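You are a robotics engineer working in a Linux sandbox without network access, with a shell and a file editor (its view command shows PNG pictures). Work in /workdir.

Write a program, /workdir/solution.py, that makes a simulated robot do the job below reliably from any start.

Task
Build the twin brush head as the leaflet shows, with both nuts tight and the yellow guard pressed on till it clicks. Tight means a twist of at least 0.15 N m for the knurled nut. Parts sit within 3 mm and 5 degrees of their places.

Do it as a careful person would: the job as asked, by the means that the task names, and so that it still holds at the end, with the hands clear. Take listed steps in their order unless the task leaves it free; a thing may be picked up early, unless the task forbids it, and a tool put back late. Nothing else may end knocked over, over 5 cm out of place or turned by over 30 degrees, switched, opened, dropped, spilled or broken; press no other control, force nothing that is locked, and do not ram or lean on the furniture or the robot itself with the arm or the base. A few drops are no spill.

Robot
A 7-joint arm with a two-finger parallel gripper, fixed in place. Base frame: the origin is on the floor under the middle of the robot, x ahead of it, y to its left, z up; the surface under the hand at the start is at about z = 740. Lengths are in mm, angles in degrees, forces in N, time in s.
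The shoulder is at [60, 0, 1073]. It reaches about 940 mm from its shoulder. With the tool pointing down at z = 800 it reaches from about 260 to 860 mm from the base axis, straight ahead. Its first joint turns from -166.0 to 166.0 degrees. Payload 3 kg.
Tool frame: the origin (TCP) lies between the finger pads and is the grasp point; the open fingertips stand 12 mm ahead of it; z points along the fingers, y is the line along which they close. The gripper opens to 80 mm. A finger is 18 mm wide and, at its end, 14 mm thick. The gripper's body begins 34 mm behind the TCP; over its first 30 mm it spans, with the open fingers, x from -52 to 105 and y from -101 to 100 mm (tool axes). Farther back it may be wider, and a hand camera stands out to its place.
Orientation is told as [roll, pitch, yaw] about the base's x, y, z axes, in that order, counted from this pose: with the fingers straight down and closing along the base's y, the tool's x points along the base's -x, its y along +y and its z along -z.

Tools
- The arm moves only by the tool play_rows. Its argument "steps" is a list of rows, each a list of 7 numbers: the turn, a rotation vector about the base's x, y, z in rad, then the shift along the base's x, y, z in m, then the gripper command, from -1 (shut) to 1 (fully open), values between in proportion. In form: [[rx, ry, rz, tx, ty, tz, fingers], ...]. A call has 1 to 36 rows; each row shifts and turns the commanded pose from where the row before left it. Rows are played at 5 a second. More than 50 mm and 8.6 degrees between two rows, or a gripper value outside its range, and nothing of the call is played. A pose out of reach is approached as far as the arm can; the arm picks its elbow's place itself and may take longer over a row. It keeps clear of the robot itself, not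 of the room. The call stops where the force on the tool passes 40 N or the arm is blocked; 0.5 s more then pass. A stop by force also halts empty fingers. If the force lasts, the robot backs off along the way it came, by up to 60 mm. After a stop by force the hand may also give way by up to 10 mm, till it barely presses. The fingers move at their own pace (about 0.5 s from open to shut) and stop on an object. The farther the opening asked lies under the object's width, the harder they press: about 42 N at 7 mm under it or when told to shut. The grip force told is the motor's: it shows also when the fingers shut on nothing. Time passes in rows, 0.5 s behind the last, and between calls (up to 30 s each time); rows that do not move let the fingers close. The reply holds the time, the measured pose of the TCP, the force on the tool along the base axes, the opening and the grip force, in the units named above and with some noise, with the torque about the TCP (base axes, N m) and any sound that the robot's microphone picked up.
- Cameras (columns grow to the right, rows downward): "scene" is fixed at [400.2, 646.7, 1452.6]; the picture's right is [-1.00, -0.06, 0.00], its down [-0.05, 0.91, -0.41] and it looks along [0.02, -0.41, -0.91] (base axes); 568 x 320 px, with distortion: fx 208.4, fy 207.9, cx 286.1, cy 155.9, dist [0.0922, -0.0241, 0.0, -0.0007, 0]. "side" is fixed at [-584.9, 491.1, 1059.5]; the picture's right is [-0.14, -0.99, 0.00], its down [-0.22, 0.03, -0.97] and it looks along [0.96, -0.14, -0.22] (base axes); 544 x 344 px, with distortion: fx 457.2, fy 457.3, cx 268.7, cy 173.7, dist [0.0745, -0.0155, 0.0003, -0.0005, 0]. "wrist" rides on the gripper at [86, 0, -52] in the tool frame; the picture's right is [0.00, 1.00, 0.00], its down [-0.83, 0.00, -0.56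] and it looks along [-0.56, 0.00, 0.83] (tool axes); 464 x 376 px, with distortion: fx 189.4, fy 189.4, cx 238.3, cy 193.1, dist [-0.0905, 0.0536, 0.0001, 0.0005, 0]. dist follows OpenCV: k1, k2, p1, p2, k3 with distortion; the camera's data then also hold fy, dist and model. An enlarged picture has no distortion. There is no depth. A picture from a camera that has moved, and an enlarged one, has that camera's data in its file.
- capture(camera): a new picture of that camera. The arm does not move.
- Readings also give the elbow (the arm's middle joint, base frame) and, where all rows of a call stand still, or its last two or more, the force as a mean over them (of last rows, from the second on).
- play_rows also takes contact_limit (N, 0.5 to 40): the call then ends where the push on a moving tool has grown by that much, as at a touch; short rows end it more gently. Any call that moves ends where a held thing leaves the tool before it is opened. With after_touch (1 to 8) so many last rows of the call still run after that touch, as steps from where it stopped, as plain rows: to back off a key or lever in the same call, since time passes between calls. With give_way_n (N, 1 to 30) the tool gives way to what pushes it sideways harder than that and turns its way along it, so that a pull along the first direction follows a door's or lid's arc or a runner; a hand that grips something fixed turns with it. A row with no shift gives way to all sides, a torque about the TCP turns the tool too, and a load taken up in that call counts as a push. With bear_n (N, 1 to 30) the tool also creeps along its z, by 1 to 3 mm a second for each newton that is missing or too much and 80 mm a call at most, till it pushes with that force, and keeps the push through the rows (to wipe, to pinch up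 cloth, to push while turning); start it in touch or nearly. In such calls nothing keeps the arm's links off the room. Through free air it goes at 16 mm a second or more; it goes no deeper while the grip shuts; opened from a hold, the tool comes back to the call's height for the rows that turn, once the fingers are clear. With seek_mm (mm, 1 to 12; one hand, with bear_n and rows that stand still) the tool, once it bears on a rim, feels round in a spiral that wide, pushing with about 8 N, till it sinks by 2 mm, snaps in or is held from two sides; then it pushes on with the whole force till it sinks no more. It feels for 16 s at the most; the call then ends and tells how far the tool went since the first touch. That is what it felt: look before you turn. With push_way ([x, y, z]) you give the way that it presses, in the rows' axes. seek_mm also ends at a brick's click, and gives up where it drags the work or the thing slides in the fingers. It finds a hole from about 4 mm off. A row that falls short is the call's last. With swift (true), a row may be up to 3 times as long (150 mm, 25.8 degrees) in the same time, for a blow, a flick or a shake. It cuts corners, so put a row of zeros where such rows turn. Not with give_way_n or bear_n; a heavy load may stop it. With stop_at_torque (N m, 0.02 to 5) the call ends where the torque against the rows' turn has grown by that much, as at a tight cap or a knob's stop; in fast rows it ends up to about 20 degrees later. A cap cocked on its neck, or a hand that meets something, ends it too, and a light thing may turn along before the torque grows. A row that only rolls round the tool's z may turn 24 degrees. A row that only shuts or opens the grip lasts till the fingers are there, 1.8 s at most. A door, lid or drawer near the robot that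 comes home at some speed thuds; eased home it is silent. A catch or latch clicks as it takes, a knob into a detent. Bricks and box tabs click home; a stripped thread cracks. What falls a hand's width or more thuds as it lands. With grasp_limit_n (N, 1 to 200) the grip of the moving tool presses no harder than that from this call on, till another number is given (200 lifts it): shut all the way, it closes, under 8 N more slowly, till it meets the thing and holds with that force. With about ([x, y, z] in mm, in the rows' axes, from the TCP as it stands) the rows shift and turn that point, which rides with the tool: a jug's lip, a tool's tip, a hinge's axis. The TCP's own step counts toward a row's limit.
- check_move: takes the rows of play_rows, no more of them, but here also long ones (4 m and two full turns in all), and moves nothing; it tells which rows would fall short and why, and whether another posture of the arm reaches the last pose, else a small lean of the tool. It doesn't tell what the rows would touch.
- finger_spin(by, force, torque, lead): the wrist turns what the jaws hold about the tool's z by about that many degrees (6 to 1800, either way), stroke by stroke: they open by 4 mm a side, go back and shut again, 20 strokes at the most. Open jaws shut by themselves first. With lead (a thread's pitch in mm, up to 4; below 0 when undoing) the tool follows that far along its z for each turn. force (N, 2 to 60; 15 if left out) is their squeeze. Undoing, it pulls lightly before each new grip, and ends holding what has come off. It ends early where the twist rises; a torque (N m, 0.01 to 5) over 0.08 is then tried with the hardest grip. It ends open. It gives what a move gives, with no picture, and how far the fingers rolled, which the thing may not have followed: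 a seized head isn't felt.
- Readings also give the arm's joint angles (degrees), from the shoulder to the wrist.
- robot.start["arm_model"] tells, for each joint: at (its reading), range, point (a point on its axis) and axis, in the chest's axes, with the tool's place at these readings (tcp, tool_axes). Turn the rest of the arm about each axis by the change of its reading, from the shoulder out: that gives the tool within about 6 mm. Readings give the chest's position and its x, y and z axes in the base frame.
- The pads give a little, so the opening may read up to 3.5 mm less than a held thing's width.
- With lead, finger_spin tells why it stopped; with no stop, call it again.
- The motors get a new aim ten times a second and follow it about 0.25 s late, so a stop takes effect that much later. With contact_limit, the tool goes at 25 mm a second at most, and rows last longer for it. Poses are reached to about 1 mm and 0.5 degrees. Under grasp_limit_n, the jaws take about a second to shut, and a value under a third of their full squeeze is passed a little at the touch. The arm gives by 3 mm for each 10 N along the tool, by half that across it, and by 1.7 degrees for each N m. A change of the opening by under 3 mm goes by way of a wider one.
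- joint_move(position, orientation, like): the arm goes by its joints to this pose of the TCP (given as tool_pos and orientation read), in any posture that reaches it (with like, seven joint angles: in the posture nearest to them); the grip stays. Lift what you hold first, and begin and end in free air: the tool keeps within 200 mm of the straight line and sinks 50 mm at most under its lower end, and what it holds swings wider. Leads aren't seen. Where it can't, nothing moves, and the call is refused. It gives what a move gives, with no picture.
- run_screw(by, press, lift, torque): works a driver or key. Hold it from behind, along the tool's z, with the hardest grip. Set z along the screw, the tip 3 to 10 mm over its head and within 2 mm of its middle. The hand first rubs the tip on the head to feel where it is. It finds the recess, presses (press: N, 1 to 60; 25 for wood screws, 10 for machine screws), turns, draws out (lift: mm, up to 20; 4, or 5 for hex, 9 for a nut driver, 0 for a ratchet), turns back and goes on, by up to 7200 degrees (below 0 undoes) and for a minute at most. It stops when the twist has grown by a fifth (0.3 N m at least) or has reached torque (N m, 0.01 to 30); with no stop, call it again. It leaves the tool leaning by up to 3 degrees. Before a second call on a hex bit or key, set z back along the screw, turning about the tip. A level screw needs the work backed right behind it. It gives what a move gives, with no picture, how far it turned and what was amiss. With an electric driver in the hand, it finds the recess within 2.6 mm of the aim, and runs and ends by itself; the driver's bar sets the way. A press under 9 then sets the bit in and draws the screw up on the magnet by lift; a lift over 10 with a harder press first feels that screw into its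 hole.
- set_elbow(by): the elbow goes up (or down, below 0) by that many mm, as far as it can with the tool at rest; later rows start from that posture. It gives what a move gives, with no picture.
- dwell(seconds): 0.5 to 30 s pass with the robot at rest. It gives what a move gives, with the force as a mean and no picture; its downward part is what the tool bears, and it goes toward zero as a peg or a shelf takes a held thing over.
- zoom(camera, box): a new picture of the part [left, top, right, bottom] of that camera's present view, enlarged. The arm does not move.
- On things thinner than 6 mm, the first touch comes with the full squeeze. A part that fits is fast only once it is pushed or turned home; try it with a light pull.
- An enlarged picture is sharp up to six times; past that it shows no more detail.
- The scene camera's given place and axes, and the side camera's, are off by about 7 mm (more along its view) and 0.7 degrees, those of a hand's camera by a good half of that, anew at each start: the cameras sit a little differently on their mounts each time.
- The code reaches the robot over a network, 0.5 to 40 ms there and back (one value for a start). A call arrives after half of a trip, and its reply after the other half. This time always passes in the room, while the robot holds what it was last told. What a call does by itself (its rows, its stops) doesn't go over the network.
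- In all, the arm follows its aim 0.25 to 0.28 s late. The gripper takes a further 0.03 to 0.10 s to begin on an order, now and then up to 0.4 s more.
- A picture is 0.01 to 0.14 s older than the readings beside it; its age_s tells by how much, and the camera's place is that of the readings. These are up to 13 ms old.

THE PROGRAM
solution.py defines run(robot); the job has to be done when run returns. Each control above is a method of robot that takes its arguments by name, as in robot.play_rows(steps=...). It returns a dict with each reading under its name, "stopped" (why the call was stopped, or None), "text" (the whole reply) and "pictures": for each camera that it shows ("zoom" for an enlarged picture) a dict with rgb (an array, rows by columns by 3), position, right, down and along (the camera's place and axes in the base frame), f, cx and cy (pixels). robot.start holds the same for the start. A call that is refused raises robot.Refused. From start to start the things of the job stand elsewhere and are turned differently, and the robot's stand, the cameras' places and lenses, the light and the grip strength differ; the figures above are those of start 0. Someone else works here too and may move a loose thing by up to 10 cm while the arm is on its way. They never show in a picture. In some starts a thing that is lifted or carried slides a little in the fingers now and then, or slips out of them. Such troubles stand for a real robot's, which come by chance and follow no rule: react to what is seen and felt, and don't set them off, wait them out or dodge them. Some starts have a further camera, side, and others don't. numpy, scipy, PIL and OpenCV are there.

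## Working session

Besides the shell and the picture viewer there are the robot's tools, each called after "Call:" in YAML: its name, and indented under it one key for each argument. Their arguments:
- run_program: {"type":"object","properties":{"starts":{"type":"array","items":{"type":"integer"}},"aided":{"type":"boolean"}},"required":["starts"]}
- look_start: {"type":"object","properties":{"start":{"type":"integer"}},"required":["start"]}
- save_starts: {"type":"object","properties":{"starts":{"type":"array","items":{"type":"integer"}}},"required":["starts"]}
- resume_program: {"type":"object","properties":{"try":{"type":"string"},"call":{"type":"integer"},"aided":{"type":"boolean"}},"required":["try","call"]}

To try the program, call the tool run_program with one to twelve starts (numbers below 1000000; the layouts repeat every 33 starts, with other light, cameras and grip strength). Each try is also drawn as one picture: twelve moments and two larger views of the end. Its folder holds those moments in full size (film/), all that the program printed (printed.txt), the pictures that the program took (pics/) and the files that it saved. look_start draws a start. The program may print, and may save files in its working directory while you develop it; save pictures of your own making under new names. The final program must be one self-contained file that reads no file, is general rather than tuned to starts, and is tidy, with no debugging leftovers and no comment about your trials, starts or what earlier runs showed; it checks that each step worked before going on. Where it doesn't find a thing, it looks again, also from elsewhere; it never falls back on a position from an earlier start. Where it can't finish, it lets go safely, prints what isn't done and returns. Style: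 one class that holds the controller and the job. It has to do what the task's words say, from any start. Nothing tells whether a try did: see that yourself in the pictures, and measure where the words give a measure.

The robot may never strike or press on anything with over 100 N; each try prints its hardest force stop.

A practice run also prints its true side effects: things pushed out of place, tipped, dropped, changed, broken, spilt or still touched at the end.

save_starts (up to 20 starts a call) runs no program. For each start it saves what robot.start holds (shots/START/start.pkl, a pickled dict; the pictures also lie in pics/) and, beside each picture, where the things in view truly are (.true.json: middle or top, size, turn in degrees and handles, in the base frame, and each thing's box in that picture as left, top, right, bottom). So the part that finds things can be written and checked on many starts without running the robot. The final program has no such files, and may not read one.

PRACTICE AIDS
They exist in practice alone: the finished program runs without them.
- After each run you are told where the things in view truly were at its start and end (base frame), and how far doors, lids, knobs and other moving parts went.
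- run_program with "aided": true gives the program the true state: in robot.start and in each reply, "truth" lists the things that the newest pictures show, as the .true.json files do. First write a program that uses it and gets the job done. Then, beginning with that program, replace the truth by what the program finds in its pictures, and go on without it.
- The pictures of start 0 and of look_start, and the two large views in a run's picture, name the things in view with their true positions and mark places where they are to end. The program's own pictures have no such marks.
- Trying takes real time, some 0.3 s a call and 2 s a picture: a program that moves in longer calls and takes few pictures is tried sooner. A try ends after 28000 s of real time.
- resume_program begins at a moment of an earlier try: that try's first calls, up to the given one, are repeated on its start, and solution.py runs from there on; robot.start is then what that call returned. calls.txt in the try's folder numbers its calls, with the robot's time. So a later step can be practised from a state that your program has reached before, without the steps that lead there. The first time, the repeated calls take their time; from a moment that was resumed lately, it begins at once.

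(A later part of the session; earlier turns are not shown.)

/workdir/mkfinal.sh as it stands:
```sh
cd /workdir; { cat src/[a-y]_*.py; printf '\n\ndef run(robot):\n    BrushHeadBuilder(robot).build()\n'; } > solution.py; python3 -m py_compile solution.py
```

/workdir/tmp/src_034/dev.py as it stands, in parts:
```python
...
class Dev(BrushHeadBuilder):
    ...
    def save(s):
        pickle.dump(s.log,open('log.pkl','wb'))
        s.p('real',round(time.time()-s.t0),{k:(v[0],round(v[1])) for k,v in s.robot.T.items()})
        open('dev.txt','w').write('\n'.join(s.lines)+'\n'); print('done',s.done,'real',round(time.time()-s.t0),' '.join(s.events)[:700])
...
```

Call:
run_program:
  starts: [495460,599041,552281,618249,687484,524564,531099,656368,536975,610335,669043,527177]

```text
start 495460: the program ran to its end; ended at 1634 s after 746 calls; force stops 0; side effects: none; picture: runs/040_start495460/film.png
truly, at the start (base frame, mm): steel wire wheel middle [767.0, -245.0, 747.0], turned -120.0 degrees; spacer collar middle [235.0, -321.0, 747.0], turned 7.0 degrees; steel wire wheel middle [864.0, -127.0, 747.0], turned -61.0 degrees; spacer collar middle [498.0, -92.0, 747.0], turned 162.0 degrees; brass wire wheel middle [697.0, 111.0, 747.0], turned -3.0 degrees; spacer collar middle [460.0, -508.0, 747.0], turned 42.0 degrees; brass wire wheel middle [852.0, 52.0, 747.0], turned 57.0 degrees; spacer collar middle [640.0, -86.0, 747.0], turned 178.0 degrees; red nylon wheel middle [606.0, 39.0, 747.0], turned -21.0 degrees; spacer collar middle [529.0, -510.0, 747.0], turned 18.0 degrees; red nylon wheel middle [786.0, -81.0, 747.0], turned 42.0 degrees; spacer collar middle [422.0, -379.0, 747.0], turned -24.0 degrees; guide roller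 middle [402.0, -487.0, 760.0], turned 127.0 degrees; guide roller middle [637.0, -319.0, 760.0], turned -6.0 degrees; knurled nut middle [498.0, 1.0, 750.0], turned -18.0 degrees; knurled nut middle [530.0, -320.0, 750.0], turned -176.0 degrees
truly, at the end (base frame, mm): steel wire wheel middle [597.0, -188.0, 790.0], turned -15.0 degrees; spacer collar middle [597.0, -188.0, 860.0], turned 45.0 degrees; steel wire wheel middle [562.0, -223.0, 804.0], turned -75.0 degrees; spacer collar middle [597.0, -188.0, 804.0], turned -136.0 degrees; brass wire wheel middle [597.0, -188.0, 818.0], turned -16.0 degrees; spacer collar middle [562.0, -223.0, 846.0], turned -75.0 degrees; brass wire wheel middle [562.0, -222.0, 832.0], turned 45.0 degrees; spacer collar middle [562.0, -223.0, 790.0], turned 105.0 degrees; red nylon wheel middle [562.0, -223.0, 860.0], turned -16.0 degrees; spacer collar middle [597.0, -188.0, 832.0], turned 45.0 degrees; red nylon wheel middle [597.0, -188.0, 846.0], turned 45.0 degrees; spacer collar middle [562.0, -222.0, 818.0], turned 44.0 degrees; guide roller middle [530.0, -180.0, 800.0], turned 92.0 degrees; guide roller middle [555.0, -157.0, 800.0], turned -147.0 degrees; knurled nut middle [562.0, -223.0, 878.0], turned -18.0 degrees; knurled nut middle [597.0, -188.0, 878.0], turned 164.0 degrees

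start 599041: the program ran to its end; ended at 939 s after 425 calls; force stops 0; side effects: none; picture: runs/040_start599041/film.png
truly, at the start (base frame, mm): steel wire wheel middle [398.0, 584.0, 747.0], turned -58.0 degrees; spacer collar middle [253.0, 242.0, 747.0], turned -37.0 degrees; steel wire wheel middle [89.0, 496.0, 747.0], turned 164.0 degrees; spacer collar middle [772.0, 304.0, 747.0], turned -15.0 degrees; brass wire wheel middle [66.0, 617.0, 747.0], turned 68.0 degrees; spacer collar middle [577.0, 310.0, 747.0], turned 112.0 degrees; brass wire wheel middle [261.0, 709.0, 747.0], turned 44.0 degrees; spacer collar middle [548.0, 222.0, 747.0], turned 64.0 degrees; red nylon wheel middle [201.0, 371.0, 747.0], turned 162.0 degrees; spacer collar middle [444.0, 235.0, 747.0], turned -33.0 degrees; red nylon wheel middle [206.0, 538.0, 747.0], turned -123.0 degrees; spacer collar middle [607.0, 255.0, 747.0], turned 32.0 degrees; guide roller middle [459.0, 108.0, 760.0], turned 158.0 degrees; guide roller middle [657.0, 216.0, 760.0], turned -179.0 degrees; knurled nut middle [545.0, 442.0, 750.0], turned -61.0 degrees; knurled nut middle [322.0, 244.0, 750.0], turned 14.0 degrees
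truly, at the end (base frame, mm): steel wire wheel middle [329.0, 456.0, 790.0], turned -45.0 degrees; spacer collar middle [364.0, 421.0, 790.0], turned -46.0 degrees; steel wire wheel middle [364.0, 421.0, 804.0], turned -165.0 degrees; spacer collar middle [329.0, 455.0, 860.0], turned 75.0 degrees; brass wire wheel middle [364.0, 421.0, 832.0], turned 75.0 degrees; spacer collar middle [364.0, 421.0, 818.0], turned 75.0 degrees; brass wire wheel middle [329.0, 456.0, 818.0], turned 75.0 degrees; spacer collar middle [329.0, 455.0, 832.0], turned 135.0 degrees; red nylon wheel middle [329.0, 455.0, 846.0], turned -105.0 degrees; spacer collar middle [329.0, 456.0, 804.0], turned -45.0 degrees; red nylon wheel middle [364.0, 421.0, 860.0], turned 15.0 degrees; spacer collar middle [364.0, 421.0, 846.0], turned -165.0 degrees; guide roller middle [298.0, 414.0, 800.0], turned 143.0 degrees; guide roller middle [322.0, 389.0, 800.0], turned -116.0 degrees; knurled nut middle [364.0, 421.0, 878.0], turned 66.0 degrees; knurled nut middle [329.0, 456.0, 878.0], turned 91.0 degrees

start 552281: the program ran to its end; ended at 1132 s after 527 calls; force stops 0; side effects: none; picture: runs/040_start552281/film.png
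truly, at the start (base frame, mm): steel wire wheel middle [634.0, 492.0, 747.0], turned 65.0 degrees; spacer collar middle [433.0, 256.0, 747.0], turned 32.0 degrees; steel wire wheel middle [385.0, 548.0, 747.0], turned 172.0 degrees; spacer collar middle [717.0, 429.0, 747.0], turned 153.0 degrees; brass wire wheel middle [190.0, 527.0, 747.0], turned 2.0 degrees; spacer collar middle [849.0, 334.0, 747.0], turned -18.0 degrees; brass wire wheel middle [462.0, 686.0, 747.0], turned -105.0 degrees; spacer collar middle [386.0, 424.0, 747.0], turned 141.0 degrees; red nylon wheel middle [330.0, 364.0, 747.0], turned 44.0 degrees; spacer collar middle [787.0, 79.0, 747.0], turned 127.0 degrees; red nylon wheel middle [527.0, 561.0, 747.0], turned 1.0 degrees; spacer collar middle [408.0, 318.0, 747.0], turned -174.0 degrees; guide roller middle [592.0, 47.0, 760.0], turned 65.0 degrees; guide roller middle [481.0, 286.0, 760.0], turned -67.0 degrees; knurled nut middle [662.0, 89.0, 750.0], turned 6.0 degrees; knurled nut middle [717.0, 120.0, 750.0], turned 178.0 degrees
truly, at the end (base frame, mm): steel wire wheel middle [541.0, 385.0, 790.0], turned -165.0 degrees; spacer collar middle [541.0, 385.0, 804.0], turned 135.0 degrees; steel wire wheel middle [576.0, 350.0, 804.0], turned -165.0 degrees; spacer collar middle [576.0, 350.0, 818.0], turned -166.0 degrees; brass wire wheel middle [576.0, 350.0, 832.0], turned 14.0 degrees; spacer collar middle [542.0, 385.0, 860.0], turned -104.0 degrees; brass wire wheel middle [541.0, 385.0, 818.0], turned -45.0 degrees; spacer collar middle [541.0, 385.0, 832.0], turned -165.0 degrees; red nylon wheel middle [576.0, 350.0, 860.0], turned 76.0 degrees; spacer collar middle [576.0, 350.0, 846.0], turned 135.0 degrees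; red nylon wheel middle [541.0, 385.0, 846.0], turned -44.0 degrees; spacer collar middle [576.0, 350.0, 790.0], turned -46.0 degrees; guide roller middle [534.0, 319.0, 800.0], turned 60.0 degrees; guide roller middle [510.0, 343.0, 800.0], turned -86.0 degrees; knurled nut middle [576.0, 350.0, 878.0], turned 87.0 degrees; knurled nut middle [541.0, 385.0, 878.0], turned -101.0 degrees

start 618249: the program ran to its end; ended at 2517 s after 1137 calls; force stops 0; side effects: none; picture: runs/040_start618249/film.png
truly, at the start (base frame, mm): steel wire wheel middle [41.0, 653.0, 747.0], turned -75.0 degrees; spacer collar middle [480.0, 323.0, 747.0], turned -157.0 degrees; steel wire wheel middle [199.0, 513.0, 747.0], turned 73.0 degrees; spacer collar middle [290.0, 381.0, 747.0], turned 160.0 degrees; brass wire wheel middle [287.0, 816.0, 747.0], turned -18.0 degrees; spacer collar middle [490.0, 619.0, 747.0], turned -177.0 degrees; brass wire wheel middle [425.0, 727.0, 747.0], turned 23.0 degrees; spacer collar middle [647.0, 512.0, 747.0], turned 68.0 degrees; red nylon wheel middle [231.0, 727.0, 747.0], turned -14.0 degrees; spacer collar middle [290.0, 461.0, 747.0], turned -156.0 degrees; red nylon wheel middle [248.0, 605.0, 747.0], turned 17.0 degrees; spacer collar middle [618.0, 411.0, 747.0], turned -101.0 degrees; guide roller middle [671.0, 328.0, 760.0], turned -127.0 degrees; guide roller middle [557.0, 523.0, 760.0], turned -76.0 degrees; knurled nut middle [506.0, 275.0, 750.0], turned -150.0 degrees; knurled nut middle [753.0, 406.0, 750.0], turned 71.0 degrees
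truly, at the end (base frame, mm): steel wire wheel middle [399.0, 527.0, 804.0], turned -45.0 degrees; spacer collar middle [364.0, 561.0, 860.0], turned -105.0 degrees; steel wire wheel middle [365.0, 562.0, 790.0], turned 75.0 degrees; spacer collar middle [399.0, 527.0, 818.0], turned -105.0 degrees; brass wire wheel middle [365.0, 562.0, 818.0], turned -165.0 degrees; spacer collar middle [364.0, 562.0, 804.0], turned 75.0 degrees; brass wire wheel middle [399.0, 527.0, 832.0], turned -105.0 degrees; spacer collar middle [364.0, 562.0, 832.0], turned 135.0 degrees; red nylon wheel middle [399.0, 527.0, 860.0], turned 15.0 degrees; spacer collar middle [399.0, 527.0, 790.0], turned -45.0 degrees; red nylon wheel middle [365.0, 562.0, 846.0], turned 136.0 degrees; spacer collar middle [399.0, 527.0, 846.0], turned -105.0 degrees; guide roller middle [357.0, 495.0, 800.0], turned -155.0 degrees; guide roller middle [333.0, 520.0, 800.0], turned 147.0 degrees; knurled nut middle [365.0, 562.0, 878.0], turned 10.0 degrees; knurled nut middle [399.0, 527.0, 878.0], turned 1.0 degrees

start 687484: the program ran to its end; ended at 959 s after 448 calls; force stops 0; side effects: none; picture: runs/040_start687484/film.png
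truly, at the start (base frame, mm): steel wire wheel middle [767.0, -240.0, 747.0], turned 83.0 degrees; spacer collar middle [624.0, -463.0, 747.0], turned -104.0 degrees; steel wire wheel middle [411.0, -281.0, 747.0], turned -94.0 degrees; spacer collar middle [355.0, -394.0, 747.0], turned -49.0 degrees; brass wire wheel middle [584.0, -156.0, 747.0], turned -119.0 degrees; spacer collar middle [350.0, -541.0, 747.0], turned 58.0 degrees; brass wire wheel middle [504.0, -210.0, 747.0], turned 16.0 degrees; spacer collar middle [390.0, -616.0, 747.0], turned 72.0 degrees; red nylon wheel middle [619.0, -51.0, 747.0], turned 6.0 degrees; spacer collar middle [252.0, -704.0, 747.0], turned -109.0 degrees; red nylon wheel middle [597.0, -262.0, 747.0], turned 52.0 degrees; spacer collar middle [438.0, -591.0, 747.0], turned -171.0 degrees; guide roller middle [249.0, -496.0, 760.0], turned -113.0 degrees; guide roller middle [98.0, -547.0, 760.0], turned -98.0 degrees; knurled nut middle [429.0, -509.0, 750.0], turned 157.0 degrees; knurled nut middle [329.0, -490.0, 750.0], turned 162.0 degrees
truly, at the end (base frame, mm): steel wire wheel middle [492.0, -435.0, 804.0], turned 105.0 degrees; spacer collar middle [492.0, -435.0, 790.0], turned 165.0 degrees; steel wire wheel middle [527.0, -400.0, 790.0], turned -15.0 degrees; spacer collar middle [527.0, -400.0, 804.0], turned -15.0 degrees; brass wire wheel middle [492.0, -435.0, 832.0], turned -75.0 degrees; spacer collar middle [526.0, -400.0, 832.0], turned 165.0 degrees; brass wire wheel middle [527.0, -400.0, 818.0], turned 45.0 degrees; spacer collar middle [491.0, -435.0, 846.0], turned 105.0 degrees; red nylon wheel middle [491.0, -435.0, 860.0], turned -15.0 degrees; spacer collar middle [526.0, -400.0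, 860.0], turned -135.0 degrees; red nylon wheel middle [526.0, -400.0, 846.0], turned 105.0 degrees; spacer collar middle [492.0, -435.0, 818.0], turned -135.0 degrees; guide roller middle [484.0, -368.0, 800.0], turned -94.0 degrees; guide roller middle [460.0, -393.0, 800.0], turned -101.0 degrees; knurled nut middle [526.0, -400.0, 878.0], turned 150.0 degrees; knurled nut middle [492.0, -435.0, 878.0], turned -142.0 degrees

start 524564: the program ran to its end; ended at 1279 s after 605 calls; force stops 0; side effects: none; picture: runs/040_start524564/film.png
truly, at the start (base frame, mm): steel wire wheel middle [249.0, 322.0, 747.0], turned -109.0 degrees; spacer collar middle [448.0, 290.0, 747.0], turned 136.0 degrees; steel wire wheel middle [184.0, 445.0, 747.0], turned 17.0 degrees; spacer collar middle [353.0, 316.0, 747.0], turned 86.0 degrees; brass wire wheel middle [261.0, 585.0, 747.0], turned 107.0 degrees; spacer collar middle [546.0, 475.0, 747.0], turned -89.0 degrees; brass wire wheel middle [349.0, 762.0, 747.0], turned -154.0 degrees; spacer collar middle [546.0, 252.0, 747.0], turned -90.0 degrees; red nylon wheel middle [86.0, 571.0, 747.0], turned 49.0 degrees; spacer collar middle [677.0, 417.0, 747.0], turned 29.0 degrees; red nylon wheel middle [460.0, 554.0, 747.0], turned 151.0 degrees; spacer collar middle [270.0, 407.0, 747.0], turned 23.0 degrees; guide roller middle [601.0, 151.0, 760.0], turned 58.0 degrees; guide roller middle [626.0, 85.0, 760.0], turned 48.0 degrees; knurled nut middle [384.0, 216.0, 750.0], turned 105.0 degrees; knurled nut middle [437.0, 111.0, 750.0], turned 65.0 degrees
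truly, at the end (base frame, mm): steel wire wheel middle [400.0, 456.0, 790.0], turned -45.0 degrees; spacer collar middle [400.0, 456.0, 832.0], turned -163.0 degrees; steel wire wheel middle [434.0, 421.0, 804.0], turned 15.0 degrees; spacer collar middle [400.0, 456.0, 804.0], turned 135.0 degrees; brass wire wheel middle [400.0, 456.0, 818.0], turned 135.0 degrees; spacer collar middle [434.0, 421.0, 790.0], turned -165.0 degrees; brass wire wheel middle [435.0, 421.0, 832.0], turned -165.0 degrees; spacer collar middle [435.0, 421.0, 846.0], turned 135.0 degrees; red nylon wheel middle [435.0, 421.0, 860.0], turned 76.0 degrees; spacer collar middle [400.0, 456.0, 860.0], turned 75.0 degrees; red nylon wheel middle [400.0, 455.0, 846.0], turned 74.0 degrees; spacer collar middle [434.0, 421.0, 818.0], turned 135.0 degrees; guide roller middle [369.0, 413.0, 800.0], turned 41.0 degrees; guide roller middle [393.0, 389.0, 800.0], turned 100.0 degrees; knurled nut middle [400.0, 455.0, 878.0], turned 161.0 degrees; knurled nut middle [435.0, 421.0, 878.0], turned 139.0 degrees

start 531099: the program ran to its end; ended at 1229 s after 547 calls; force stops 0; side effects: none; picture: runs/040_start531099/film.png
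truly, at the start (base frame, mm): steel wire wheel middle [604.0, -163.0, 747.0], turned -111.0 degrees; spacer collar middle [482.0, -373.0, 747.0], turned -77.0 degrees; steel wire wheel middle [809.0, -92.0, 747.0], turned 105.0 degrees; spacer collar middle [701.0, -496.0, 747.0], turned 133.0 degrees; brass wire wheel middle [816.0, -295.0, 747.0], turned -58.0 degrees; spacer collar middle [511.0, -418.0, 747.0], turned 142.0 degrees; brass wire wheel middle [661.0, -97.0, 747.0], turned -148.0 degrees; spacer collar middle [777.0, -177.0, 747.0], turned -153.0 degrees; red nylon wheel middle [525.0, -271.0, 747.0], turned -44.0 degrees; spacer collar middle [730.0, -407.0, 747.0], turned -86.0 degrees; red nylon wheel middle [879.0, -229.0, 747.0], turned 154.0 degrees; spacer collar middle [498.0, -208.0, 747.0], turned -96.0 degrees; guide roller middle [411.0, -412.0, 760.0], turned 86.0 degrees; guide roller middle [461.0, -436.0, 760.0], turned 72.0 degrees; knurled nut middle [551.0, -511.0, 750.0], turned -146.0 degrees; knurled nut middle [478.0, -644.0, 750.0], turned -117.0 degrees
truly, at the end (base frame, mm): steel wire wheel middle [668.0, -329.0, 790.0], turned -135.0 degrees; spacer collar middle [633.0, -364.0, 818.0], turned 105.0 degrees; steel wire wheel middle [633.0, -364.0, 804.0], turned 105.0 degrees; spacer collar middle [668.0, -329.0, 860.0], turned -75.0 degrees; brass wire wheel middle [633.0, -364.0, 832.0], turned 45.0 degrees; spacer collar middle [668.0, -329.0, 804.0], turned -136.0 degrees; brass wire wheel middle [668.0, -329.0, 818.0], turned -135.0 degrees; spacer collar middle [633.0, -364.0, 846.0], turned -135.0 degrees; red nylon wheel middle [668.0, -329.0, 846.0], turned -15.0 degrees; spacer collar middle [633.0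, -363.0, 790.0], turned 165.0 degrees; red nylon wheel middle [633.0, -364.0, 860.0], turned -15.0 degrees; spacer collar middle [668.0, -329.0, 832.0], turned -15.0 degrees; guide roller middle [602.0, -322.0, 800.0], turned 53.0 degrees; guide roller middle [626.0, -298.0, 800.0], turned 29.0 degrees; knurled nut middle [668.0, -329.0, 878.0], turned -97.0 degrees; knurled nut middle [633.0, -364.0, 878.0], turned -39.0 degrees

start 656368: the program ran to its end; ended at 1200 s after 544 calls; force stops 0; side effects: none; picture: runs/040_start656368/film.png
truly, at the start (base frame, mm): steel wire wheel middle [767.0, -245.0, 747.0], turned -120.0 degrees; spacer collar middle [235.0, -321.0, 747.0], turned 7.0 degrees; steel wire wheel middle [864.0, -127.0, 747.0], turned -61.0 degrees; spacer collar middle [498.0, -92.0, 747.0], turned 162.0 degrees; brass wire wheel middle [697.0, 111.0, 747.0], turned -3.0 degrees; spacer collar middle [460.0, -508.0, 747.0], turned 42.0 degrees; brass wire wheel middle [852.0, 52.0, 747.0], turned 57.0 degrees; spacer collar middle [640.0, -86.0, 747.0], turned 178.0 degrees; red nylon wheel middle [606.0, 39.0, 747.0], turned -21.0 degrees; spacer collar middle [529.0, -510.0, 747.0], turned 18.0 degrees; red nylon wheel middle [786.0, -81.0, 747.0], turned 42.0 degrees; spacer collar middle [422.0, -379.0, 747.0], turned -24.0 degrees; guide roller middle [402.0, -487.0, 760.0], turned 127.0 degrees; guide roller middle [637.0, -319.0, 760.0], turned -6.0 degrees; knurled nut middle [498.0, 1.0, 750.0], turned -18.0 degrees; knurled nut middle [530.0, -320.0, 750.0], turned -176.0 degrees
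truly, at the end (base frame, mm): steel wire wheel middle [597.0, -188.0, 790.0], turned -15.0 degrees; spacer collar middle [597.0, -187.0, 860.0], turned 45.0 degrees; steel wire wheel middle [562.0, -222.0, 804.0], turned -75.0 degrees; spacer collar middle [597.0, -188.0, 804.0], turned 165.0 degrees; brass wire wheel middle [597.0, -188.0, 818.0], turned -15.0 degrees; spacer collar middle [562.0, -223.0, 846.0], turned -15.0 degrees; brass wire wheel middle [563.0, -222.0, 832.0], turned 45.0 degrees; spacer collar middle [562.0, -223.0, 790.0], turned -14.0 degrees; red nylon wheel middle [563.0, -223.0, 860.0], turned -15.0 degrees; spacer collar middle [597.0, -188.0, 832.0], turned 45.0 degrees; red nylon wheel middle [597.0, -188.0, 846.0], turned 45.0 degrees; spacer collar middle [562.0, -222.0, 818.0], turned 165.0 degrees; guide roller middle [531.0, -180.0, 800.0], turned 91.0 degrees; guide roller middle [555.0, -156.0, 800.0], turned -146.0 degrees; knurled nut middle [562.0, -222.0, 878.0], turned -13.0 degrees; knurled nut middle [597.0, -188.0, 878.0], turned 171.0 degrees

start 536975: the program ran to its end; ended at 984 s after 442 calls; force stops 0; side effects: none; picture: runs/040_start536975/film.png
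truly, at the start (base frame, mm): steel wire wheel middle [674.0, 229.0, 747.0], turned 62.0 degrees; spacer collar middle [492.0, -61.0, 747.0], turned -26.0 degrees; steel wire wheel middle [515.0, 248.0, 747.0], turned 151.0 degrees; spacer collar middle [513.0, -269.0, 747.0], turned -34.0 degrees; brass wire wheel middle [698.0, 323.0, 747.0], turned -114.0 degrees; spacer collar middle [410.0, 0.0, 747.0], turned -85.0 degrees; brass wire wheel middle [752.0, 95.0, 747.0], turned -176.0 degrees; spacer collar middle [701.0, 7.0, 747.0], turned 48.0 degrees; red nylon wheel middle [407.0, 272.0, 747.0], turned -78.0 degrees; spacer collar middle [590.0, -248.0, 747.0], turned 178.0 degrees; red nylon wheel middle [555.0, 160.0, 747.0], turned 83.0 degrees; spacer collar middle [677.0, -134.0, 747.0], turned 79.0 degrees; guide roller middle [763.0, -109.0, 760.0], turned 14.0 degrees; guide roller middle [555.0, -359.0, 760.0], turned -147.0 degrees; knurled nut middle [655.0, -291.0, 750.0], turned 137.0 degrees; knurled nut middle [465.0, -348.0, 750.0], turned -86.0 degrees
truly, at the end (base frame, mm): steel wire wheel middle [605.0, 39.0, 790.0], turned 90.0 degrees; spacer collar middle [605.0, 39.0, 804.0], turned 150.0 degrees; steel wire wheel middle [605.0, -9.0, 804.0], turned 150.0 degrees; spacer collar middle [605.0, 39.0, 860.0], turned -30.0 degrees; brass wire wheel middle [605.0, -10.0, 832.0], turned -90.0 degrees; spacer collar middle [605.0, 39.0, 832.0], turned -30.0 degrees; brass wire wheel middle [605.0, 39.0, 818.0], turned -30.0 degrees; spacer collar middle [605.0, -10.0, 790.0], turned -28.0 degrees; red nylon wheel middle [605.0, -10.0, 860.0], turned -90.0 degrees; spacer collar middle [605.0, -10.0, 846.0], turned -150.0 degrees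; red nylon wheel middle [605.0, 39.0, 846.0], turned -150.0 degrees; spacer collar middle [605.0, -10.0, 818.0], turned 89.0 degrees; guide roller middle [553.0, 32.0, 800.0], turned -23.0 degrees; guide roller middle [553.0, -2.0, 800.0], turned -146.0 degrees; knurled nut middle [605.0, 39.0, 878.0], turned -151.0 degrees; knurled nut middle [605.0, -10.0, 878.0], turned -1.0 degrees

start 610335: the program ran to its end; ended at 1132 s after 529 calls; force stops 0; side effects: none; picture: runs/040_start610335/film.png
truly, at the start (base frame, mm): steel wire wheel middle [23.0, 580.0, 747.0], turned -136.0 degrees; spacer collar middle [429.0, 182.0, 747.0], turned -4.0 degrees; steel wire wheel middle [224.0, 395.0, 747.0], turned 24.0 degrees; spacer collar middle [348.0, 198.0, 747.0], turned -101.0 degrees; brass wire wheel middle [115.0, 681.0, 747.0], turned -138.0 degrees; spacer collar middle [438.0, 250.0, 747.0], turned -146.0 degrees; brass wire wheel middle [185.0, 632.0, 747.0], turned -20.0 degrees; spacer collar middle [343.0, 293.0, 747.0], turned -55.0 degrees; red nylon wheel middle [248.0, 730.0, 747.0], turned -158.0 degrees; spacer collar middle [345.0, 641.0, 747.0], turned -31.0 degrees; red nylon wheel middle [87.0, 519.0, 747.0], turned -81.0 degrees; spacer collar middle [488.0, 527.0, 747.0], turned -72.0 degrees; guide roller middle [539.0, 152.0, 760.0], turned -11.0 degrees; guide roller middle [295.0, 268.0, 760.0], turned -34.0 degrees; knurled nut middle [648.0, 341.0, 750.0], turned 88.0 degrees; knurled nut middle [215.0, 500.0, 750.0], turned 135.0 degrees
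truly, at the end (base frame, mm): steel wire wheel middle [364.0, 491.0, 804.0], turned -165.0 degrees; spacer collar middle [330.0, 526.0, 860.0], turned 75.0 degrees; steel wire wheel middle [329.0, 526.0, 790.0], turned 74.0 degrees; spacer collar middle [364.0, 492.0, 846.0], turned -45.0 degrees; brass wire wheel middle [364.0, 492.0, 832.0], turned -105.0 degrees; spacer collar middle [330.0, 526.0, 832.0], turned -106.0 degrees; brass wire wheel middle [330.0, 526.0, 818.0], turned 15.0 degrees; spacer collar middle [364.0, 492.0, 818.0], turned -105.0 degrees; red nylon wheel middle [330.0, 526.0, 846.0], turned -165.0 degrees; spacer collar middle [364.0, 492.0, 790.0], turned -104.0 degrees; red nylon wheel middle [364.0, 491.0, 860.0], turned -104.0 degrees; guide roller middle [322.0, 460.0, 800.0], turned -13.0 degrees; guide roller middle [298.0, 485.0, 800.0], turned -82.0 degrees; knurled nut middle [364.0, 492.0, 878.0], turned 112.0 degrees; knurled nut middle [330.0, 526.0, 878.0], turned -113.0 degrees; yellow guard middle [371.0, 533.0, 828.0], turned -45.0 degrees

start 669043: the program ran to its end; ended at 1076 s after 484 calls; force stops 0; side effects: none; picture: runs/040_start669043/film.png
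truly, at the start (base frame, mm): steel wire wheel middle [285.0, 608.0, 747.0], turned -125.0 degrees; spacer collar middle [433.0, 270.0, 747.0], turned 170.0 degrees; steel wire wheel middle [133.0, 617.0, 747.0], turned -97.0 degrees; spacer collar middle [559.0, 524.0, 747.0], turned -17.0 degrees; brass wire wheel middle [221.0, 459.0, 747.0], turned 122.0 degrees; spacer collar middle [460.0, 152.0, 747.0], turned 120.0 degrees; brass wire wheel middle [278.0, 777.0, 747.0], turned -168.0 degrees; spacer collar middle [525.0, 329.0, 747.0], turned -76.0 degrees; red nylon wheel middle [110.0, 487.0, 747.0], turned 132.0 degrees; spacer collar middle [544.0, 66.0, 747.0], turned -33.0 degrees; red nylon wheel middle [227.0, 676.0, 747.0], turned 72.0 degrees; spacer collar middle [805.0, 437.0, 747.0], turned -112.0 degrees; guide roller middle [562.0, 236.0, 760.0], turned 111.0 degrees; guide roller middle [535.0, 272.0, 760.0], turned 55.0 degrees; knurled nut middle [505.0, 112.0, 750.0], turned -73.0 degrees; knurled nut middle [337.0, 314.0, 750.0], turned 19.0 degrees
truly, at the end (base frame, mm): steel wire wheel middle [400.0, 456.0, 790.0], turned -105.0 degrees; spacer collar middle [435.0, 421.0, 818.0], turned -105.0 degrees; steel wire wheel middle [435.0, 421.0, 804.0], turned -105.0 degrees; spacer collar middle [400.0, 455.0, 804.0], turned 14.0 degrees; brass wire wheel middle [400.0, 455.0, 818.0], turned 135.0 degrees; spacer collar middle [400.0, 456.0, 832.0], turned 134.0 degrees; brass wire wheel middle [435.0, 421.0, 832.0], turned -105.0 degrees; spacer collar middle [435.0, 421.0, 790.0], turned 15.0 degrees; red nylon wheel middle [435.0, 421.0, 860.0], turned 135.0 degrees; spacer collar middle [435.0, 421.0, 846.0], turned 15.0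 degrees; red nylon wheel middle [400.0, 456.0, 846.0], turned 74.0 degrees; spacer collar middle [400.0, 455.0, 860.0], turned 135.0 degrees; guide roller middle [392.0, 389.0, 800.0], turned 87.0 degrees; guide roller middle [368.0, 414.0, 800.0], turned 2.0 degrees; knurled nut middle [435.0, 421.0, 878.0], turned 3.0 degrees; knurled nut middle [400.0, 456.0, 878.0], turned 71.0 degrees

start 527177: the program ran to its end; ended at 1306 s after 635 calls; force stops 0; side effects: none; picture: runs/040_start527177/film.png
truly, at the start (base frame, mm): steel wire wheel middle [74.0, 516.0, 747.0], turned -40.0 degrees; spacer collar middle [641.0, 416.0, 747.0], turned 10.0 degrees; steel wire wheel middle [447.0, 594.0, 747.0], turned -72.0 degrees; spacer collar middle [208.0, 418.0, 747.0], turned -87.0 degrees; brass wire wheel middle [182.0, 495.0, 747.0], turned -163.0 degrees; spacer collar middle [580.0, 220.0, 747.0], turned 139.0 degrees; brass wire wheel middle [233.0, 737.0, 747.0], turned 11.0 degrees; spacer collar middle [533.0, 113.0, 747.0], turned 22.0 degrees; red nylon wheel middle [102.0, 743.0, 747.0], turned 124.0 degrees; spacer collar middle [345.0, 274.0, 747.0], turned -20.0 degrees; red nylon wheel middle [190.0, 635.0, 747.0], turned -160.0 degrees; spacer collar middle [299.0, 353.0, 747.0], turned 106.0 degrees; guide roller middle [575.0, 479.0, 760.0], turned -126.0 degrees; guide roller middle [359.0, 190.0, 760.0], turned -92.0 degrees; knurled nut middle [697.0, 393.0, 750.0], turned -179.0 degrees; knurled nut middle [501.0, 161.0, 750.0], turned 27.0 degrees
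truly, at the end (base frame, mm): steel wire wheel middle [364.0, 492.0, 804.0], turned -45.0 degrees; spacer collar middle [330.0, 526.0, 832.0], turned -45.0 degrees; steel wire wheel middle [329.0, 526.0, 790.0], turned -106.0 degrees; spacer collar middle [330.0, 526.0, 804.0], turned -45.0 degrees; brass wire wheel middle [329.0, 526.0, 818.0], turned -165.0 degrees; spacer collar middle [364.0, 491.0, 846.0], turned -105.0 degrees; brass wire wheel middle [364.0, 491.0, 832.0], turned 14.0 degrees; spacer collar middle [330.0, 526.0, 860.0], turned 75.0 degrees; red nylon wheel middle [364.0, 491.0, 860.0], turned 135.0 degrees; spacer collar middle [364.0, 491.0, 818.0], turned 75.0 degrees; red nylon wheel middle [330.0, 526.0, 846.0], turned -165.0 degrees; spacer collar middle [364.0, 492.0, 790.0], turned -165.0 degrees; guide roller middle [298.0, 484.0, 800.0], turned -95.0 degrees; guide roller middle [322.0, 460.0, 800.0], turned -126.0 degrees; knurled nut middle [329.0, 526.0, 878.0], turned -125.0 degrees; knurled nut middle [364.0, 492.0, 878.0], turned 96.0 degrees
```

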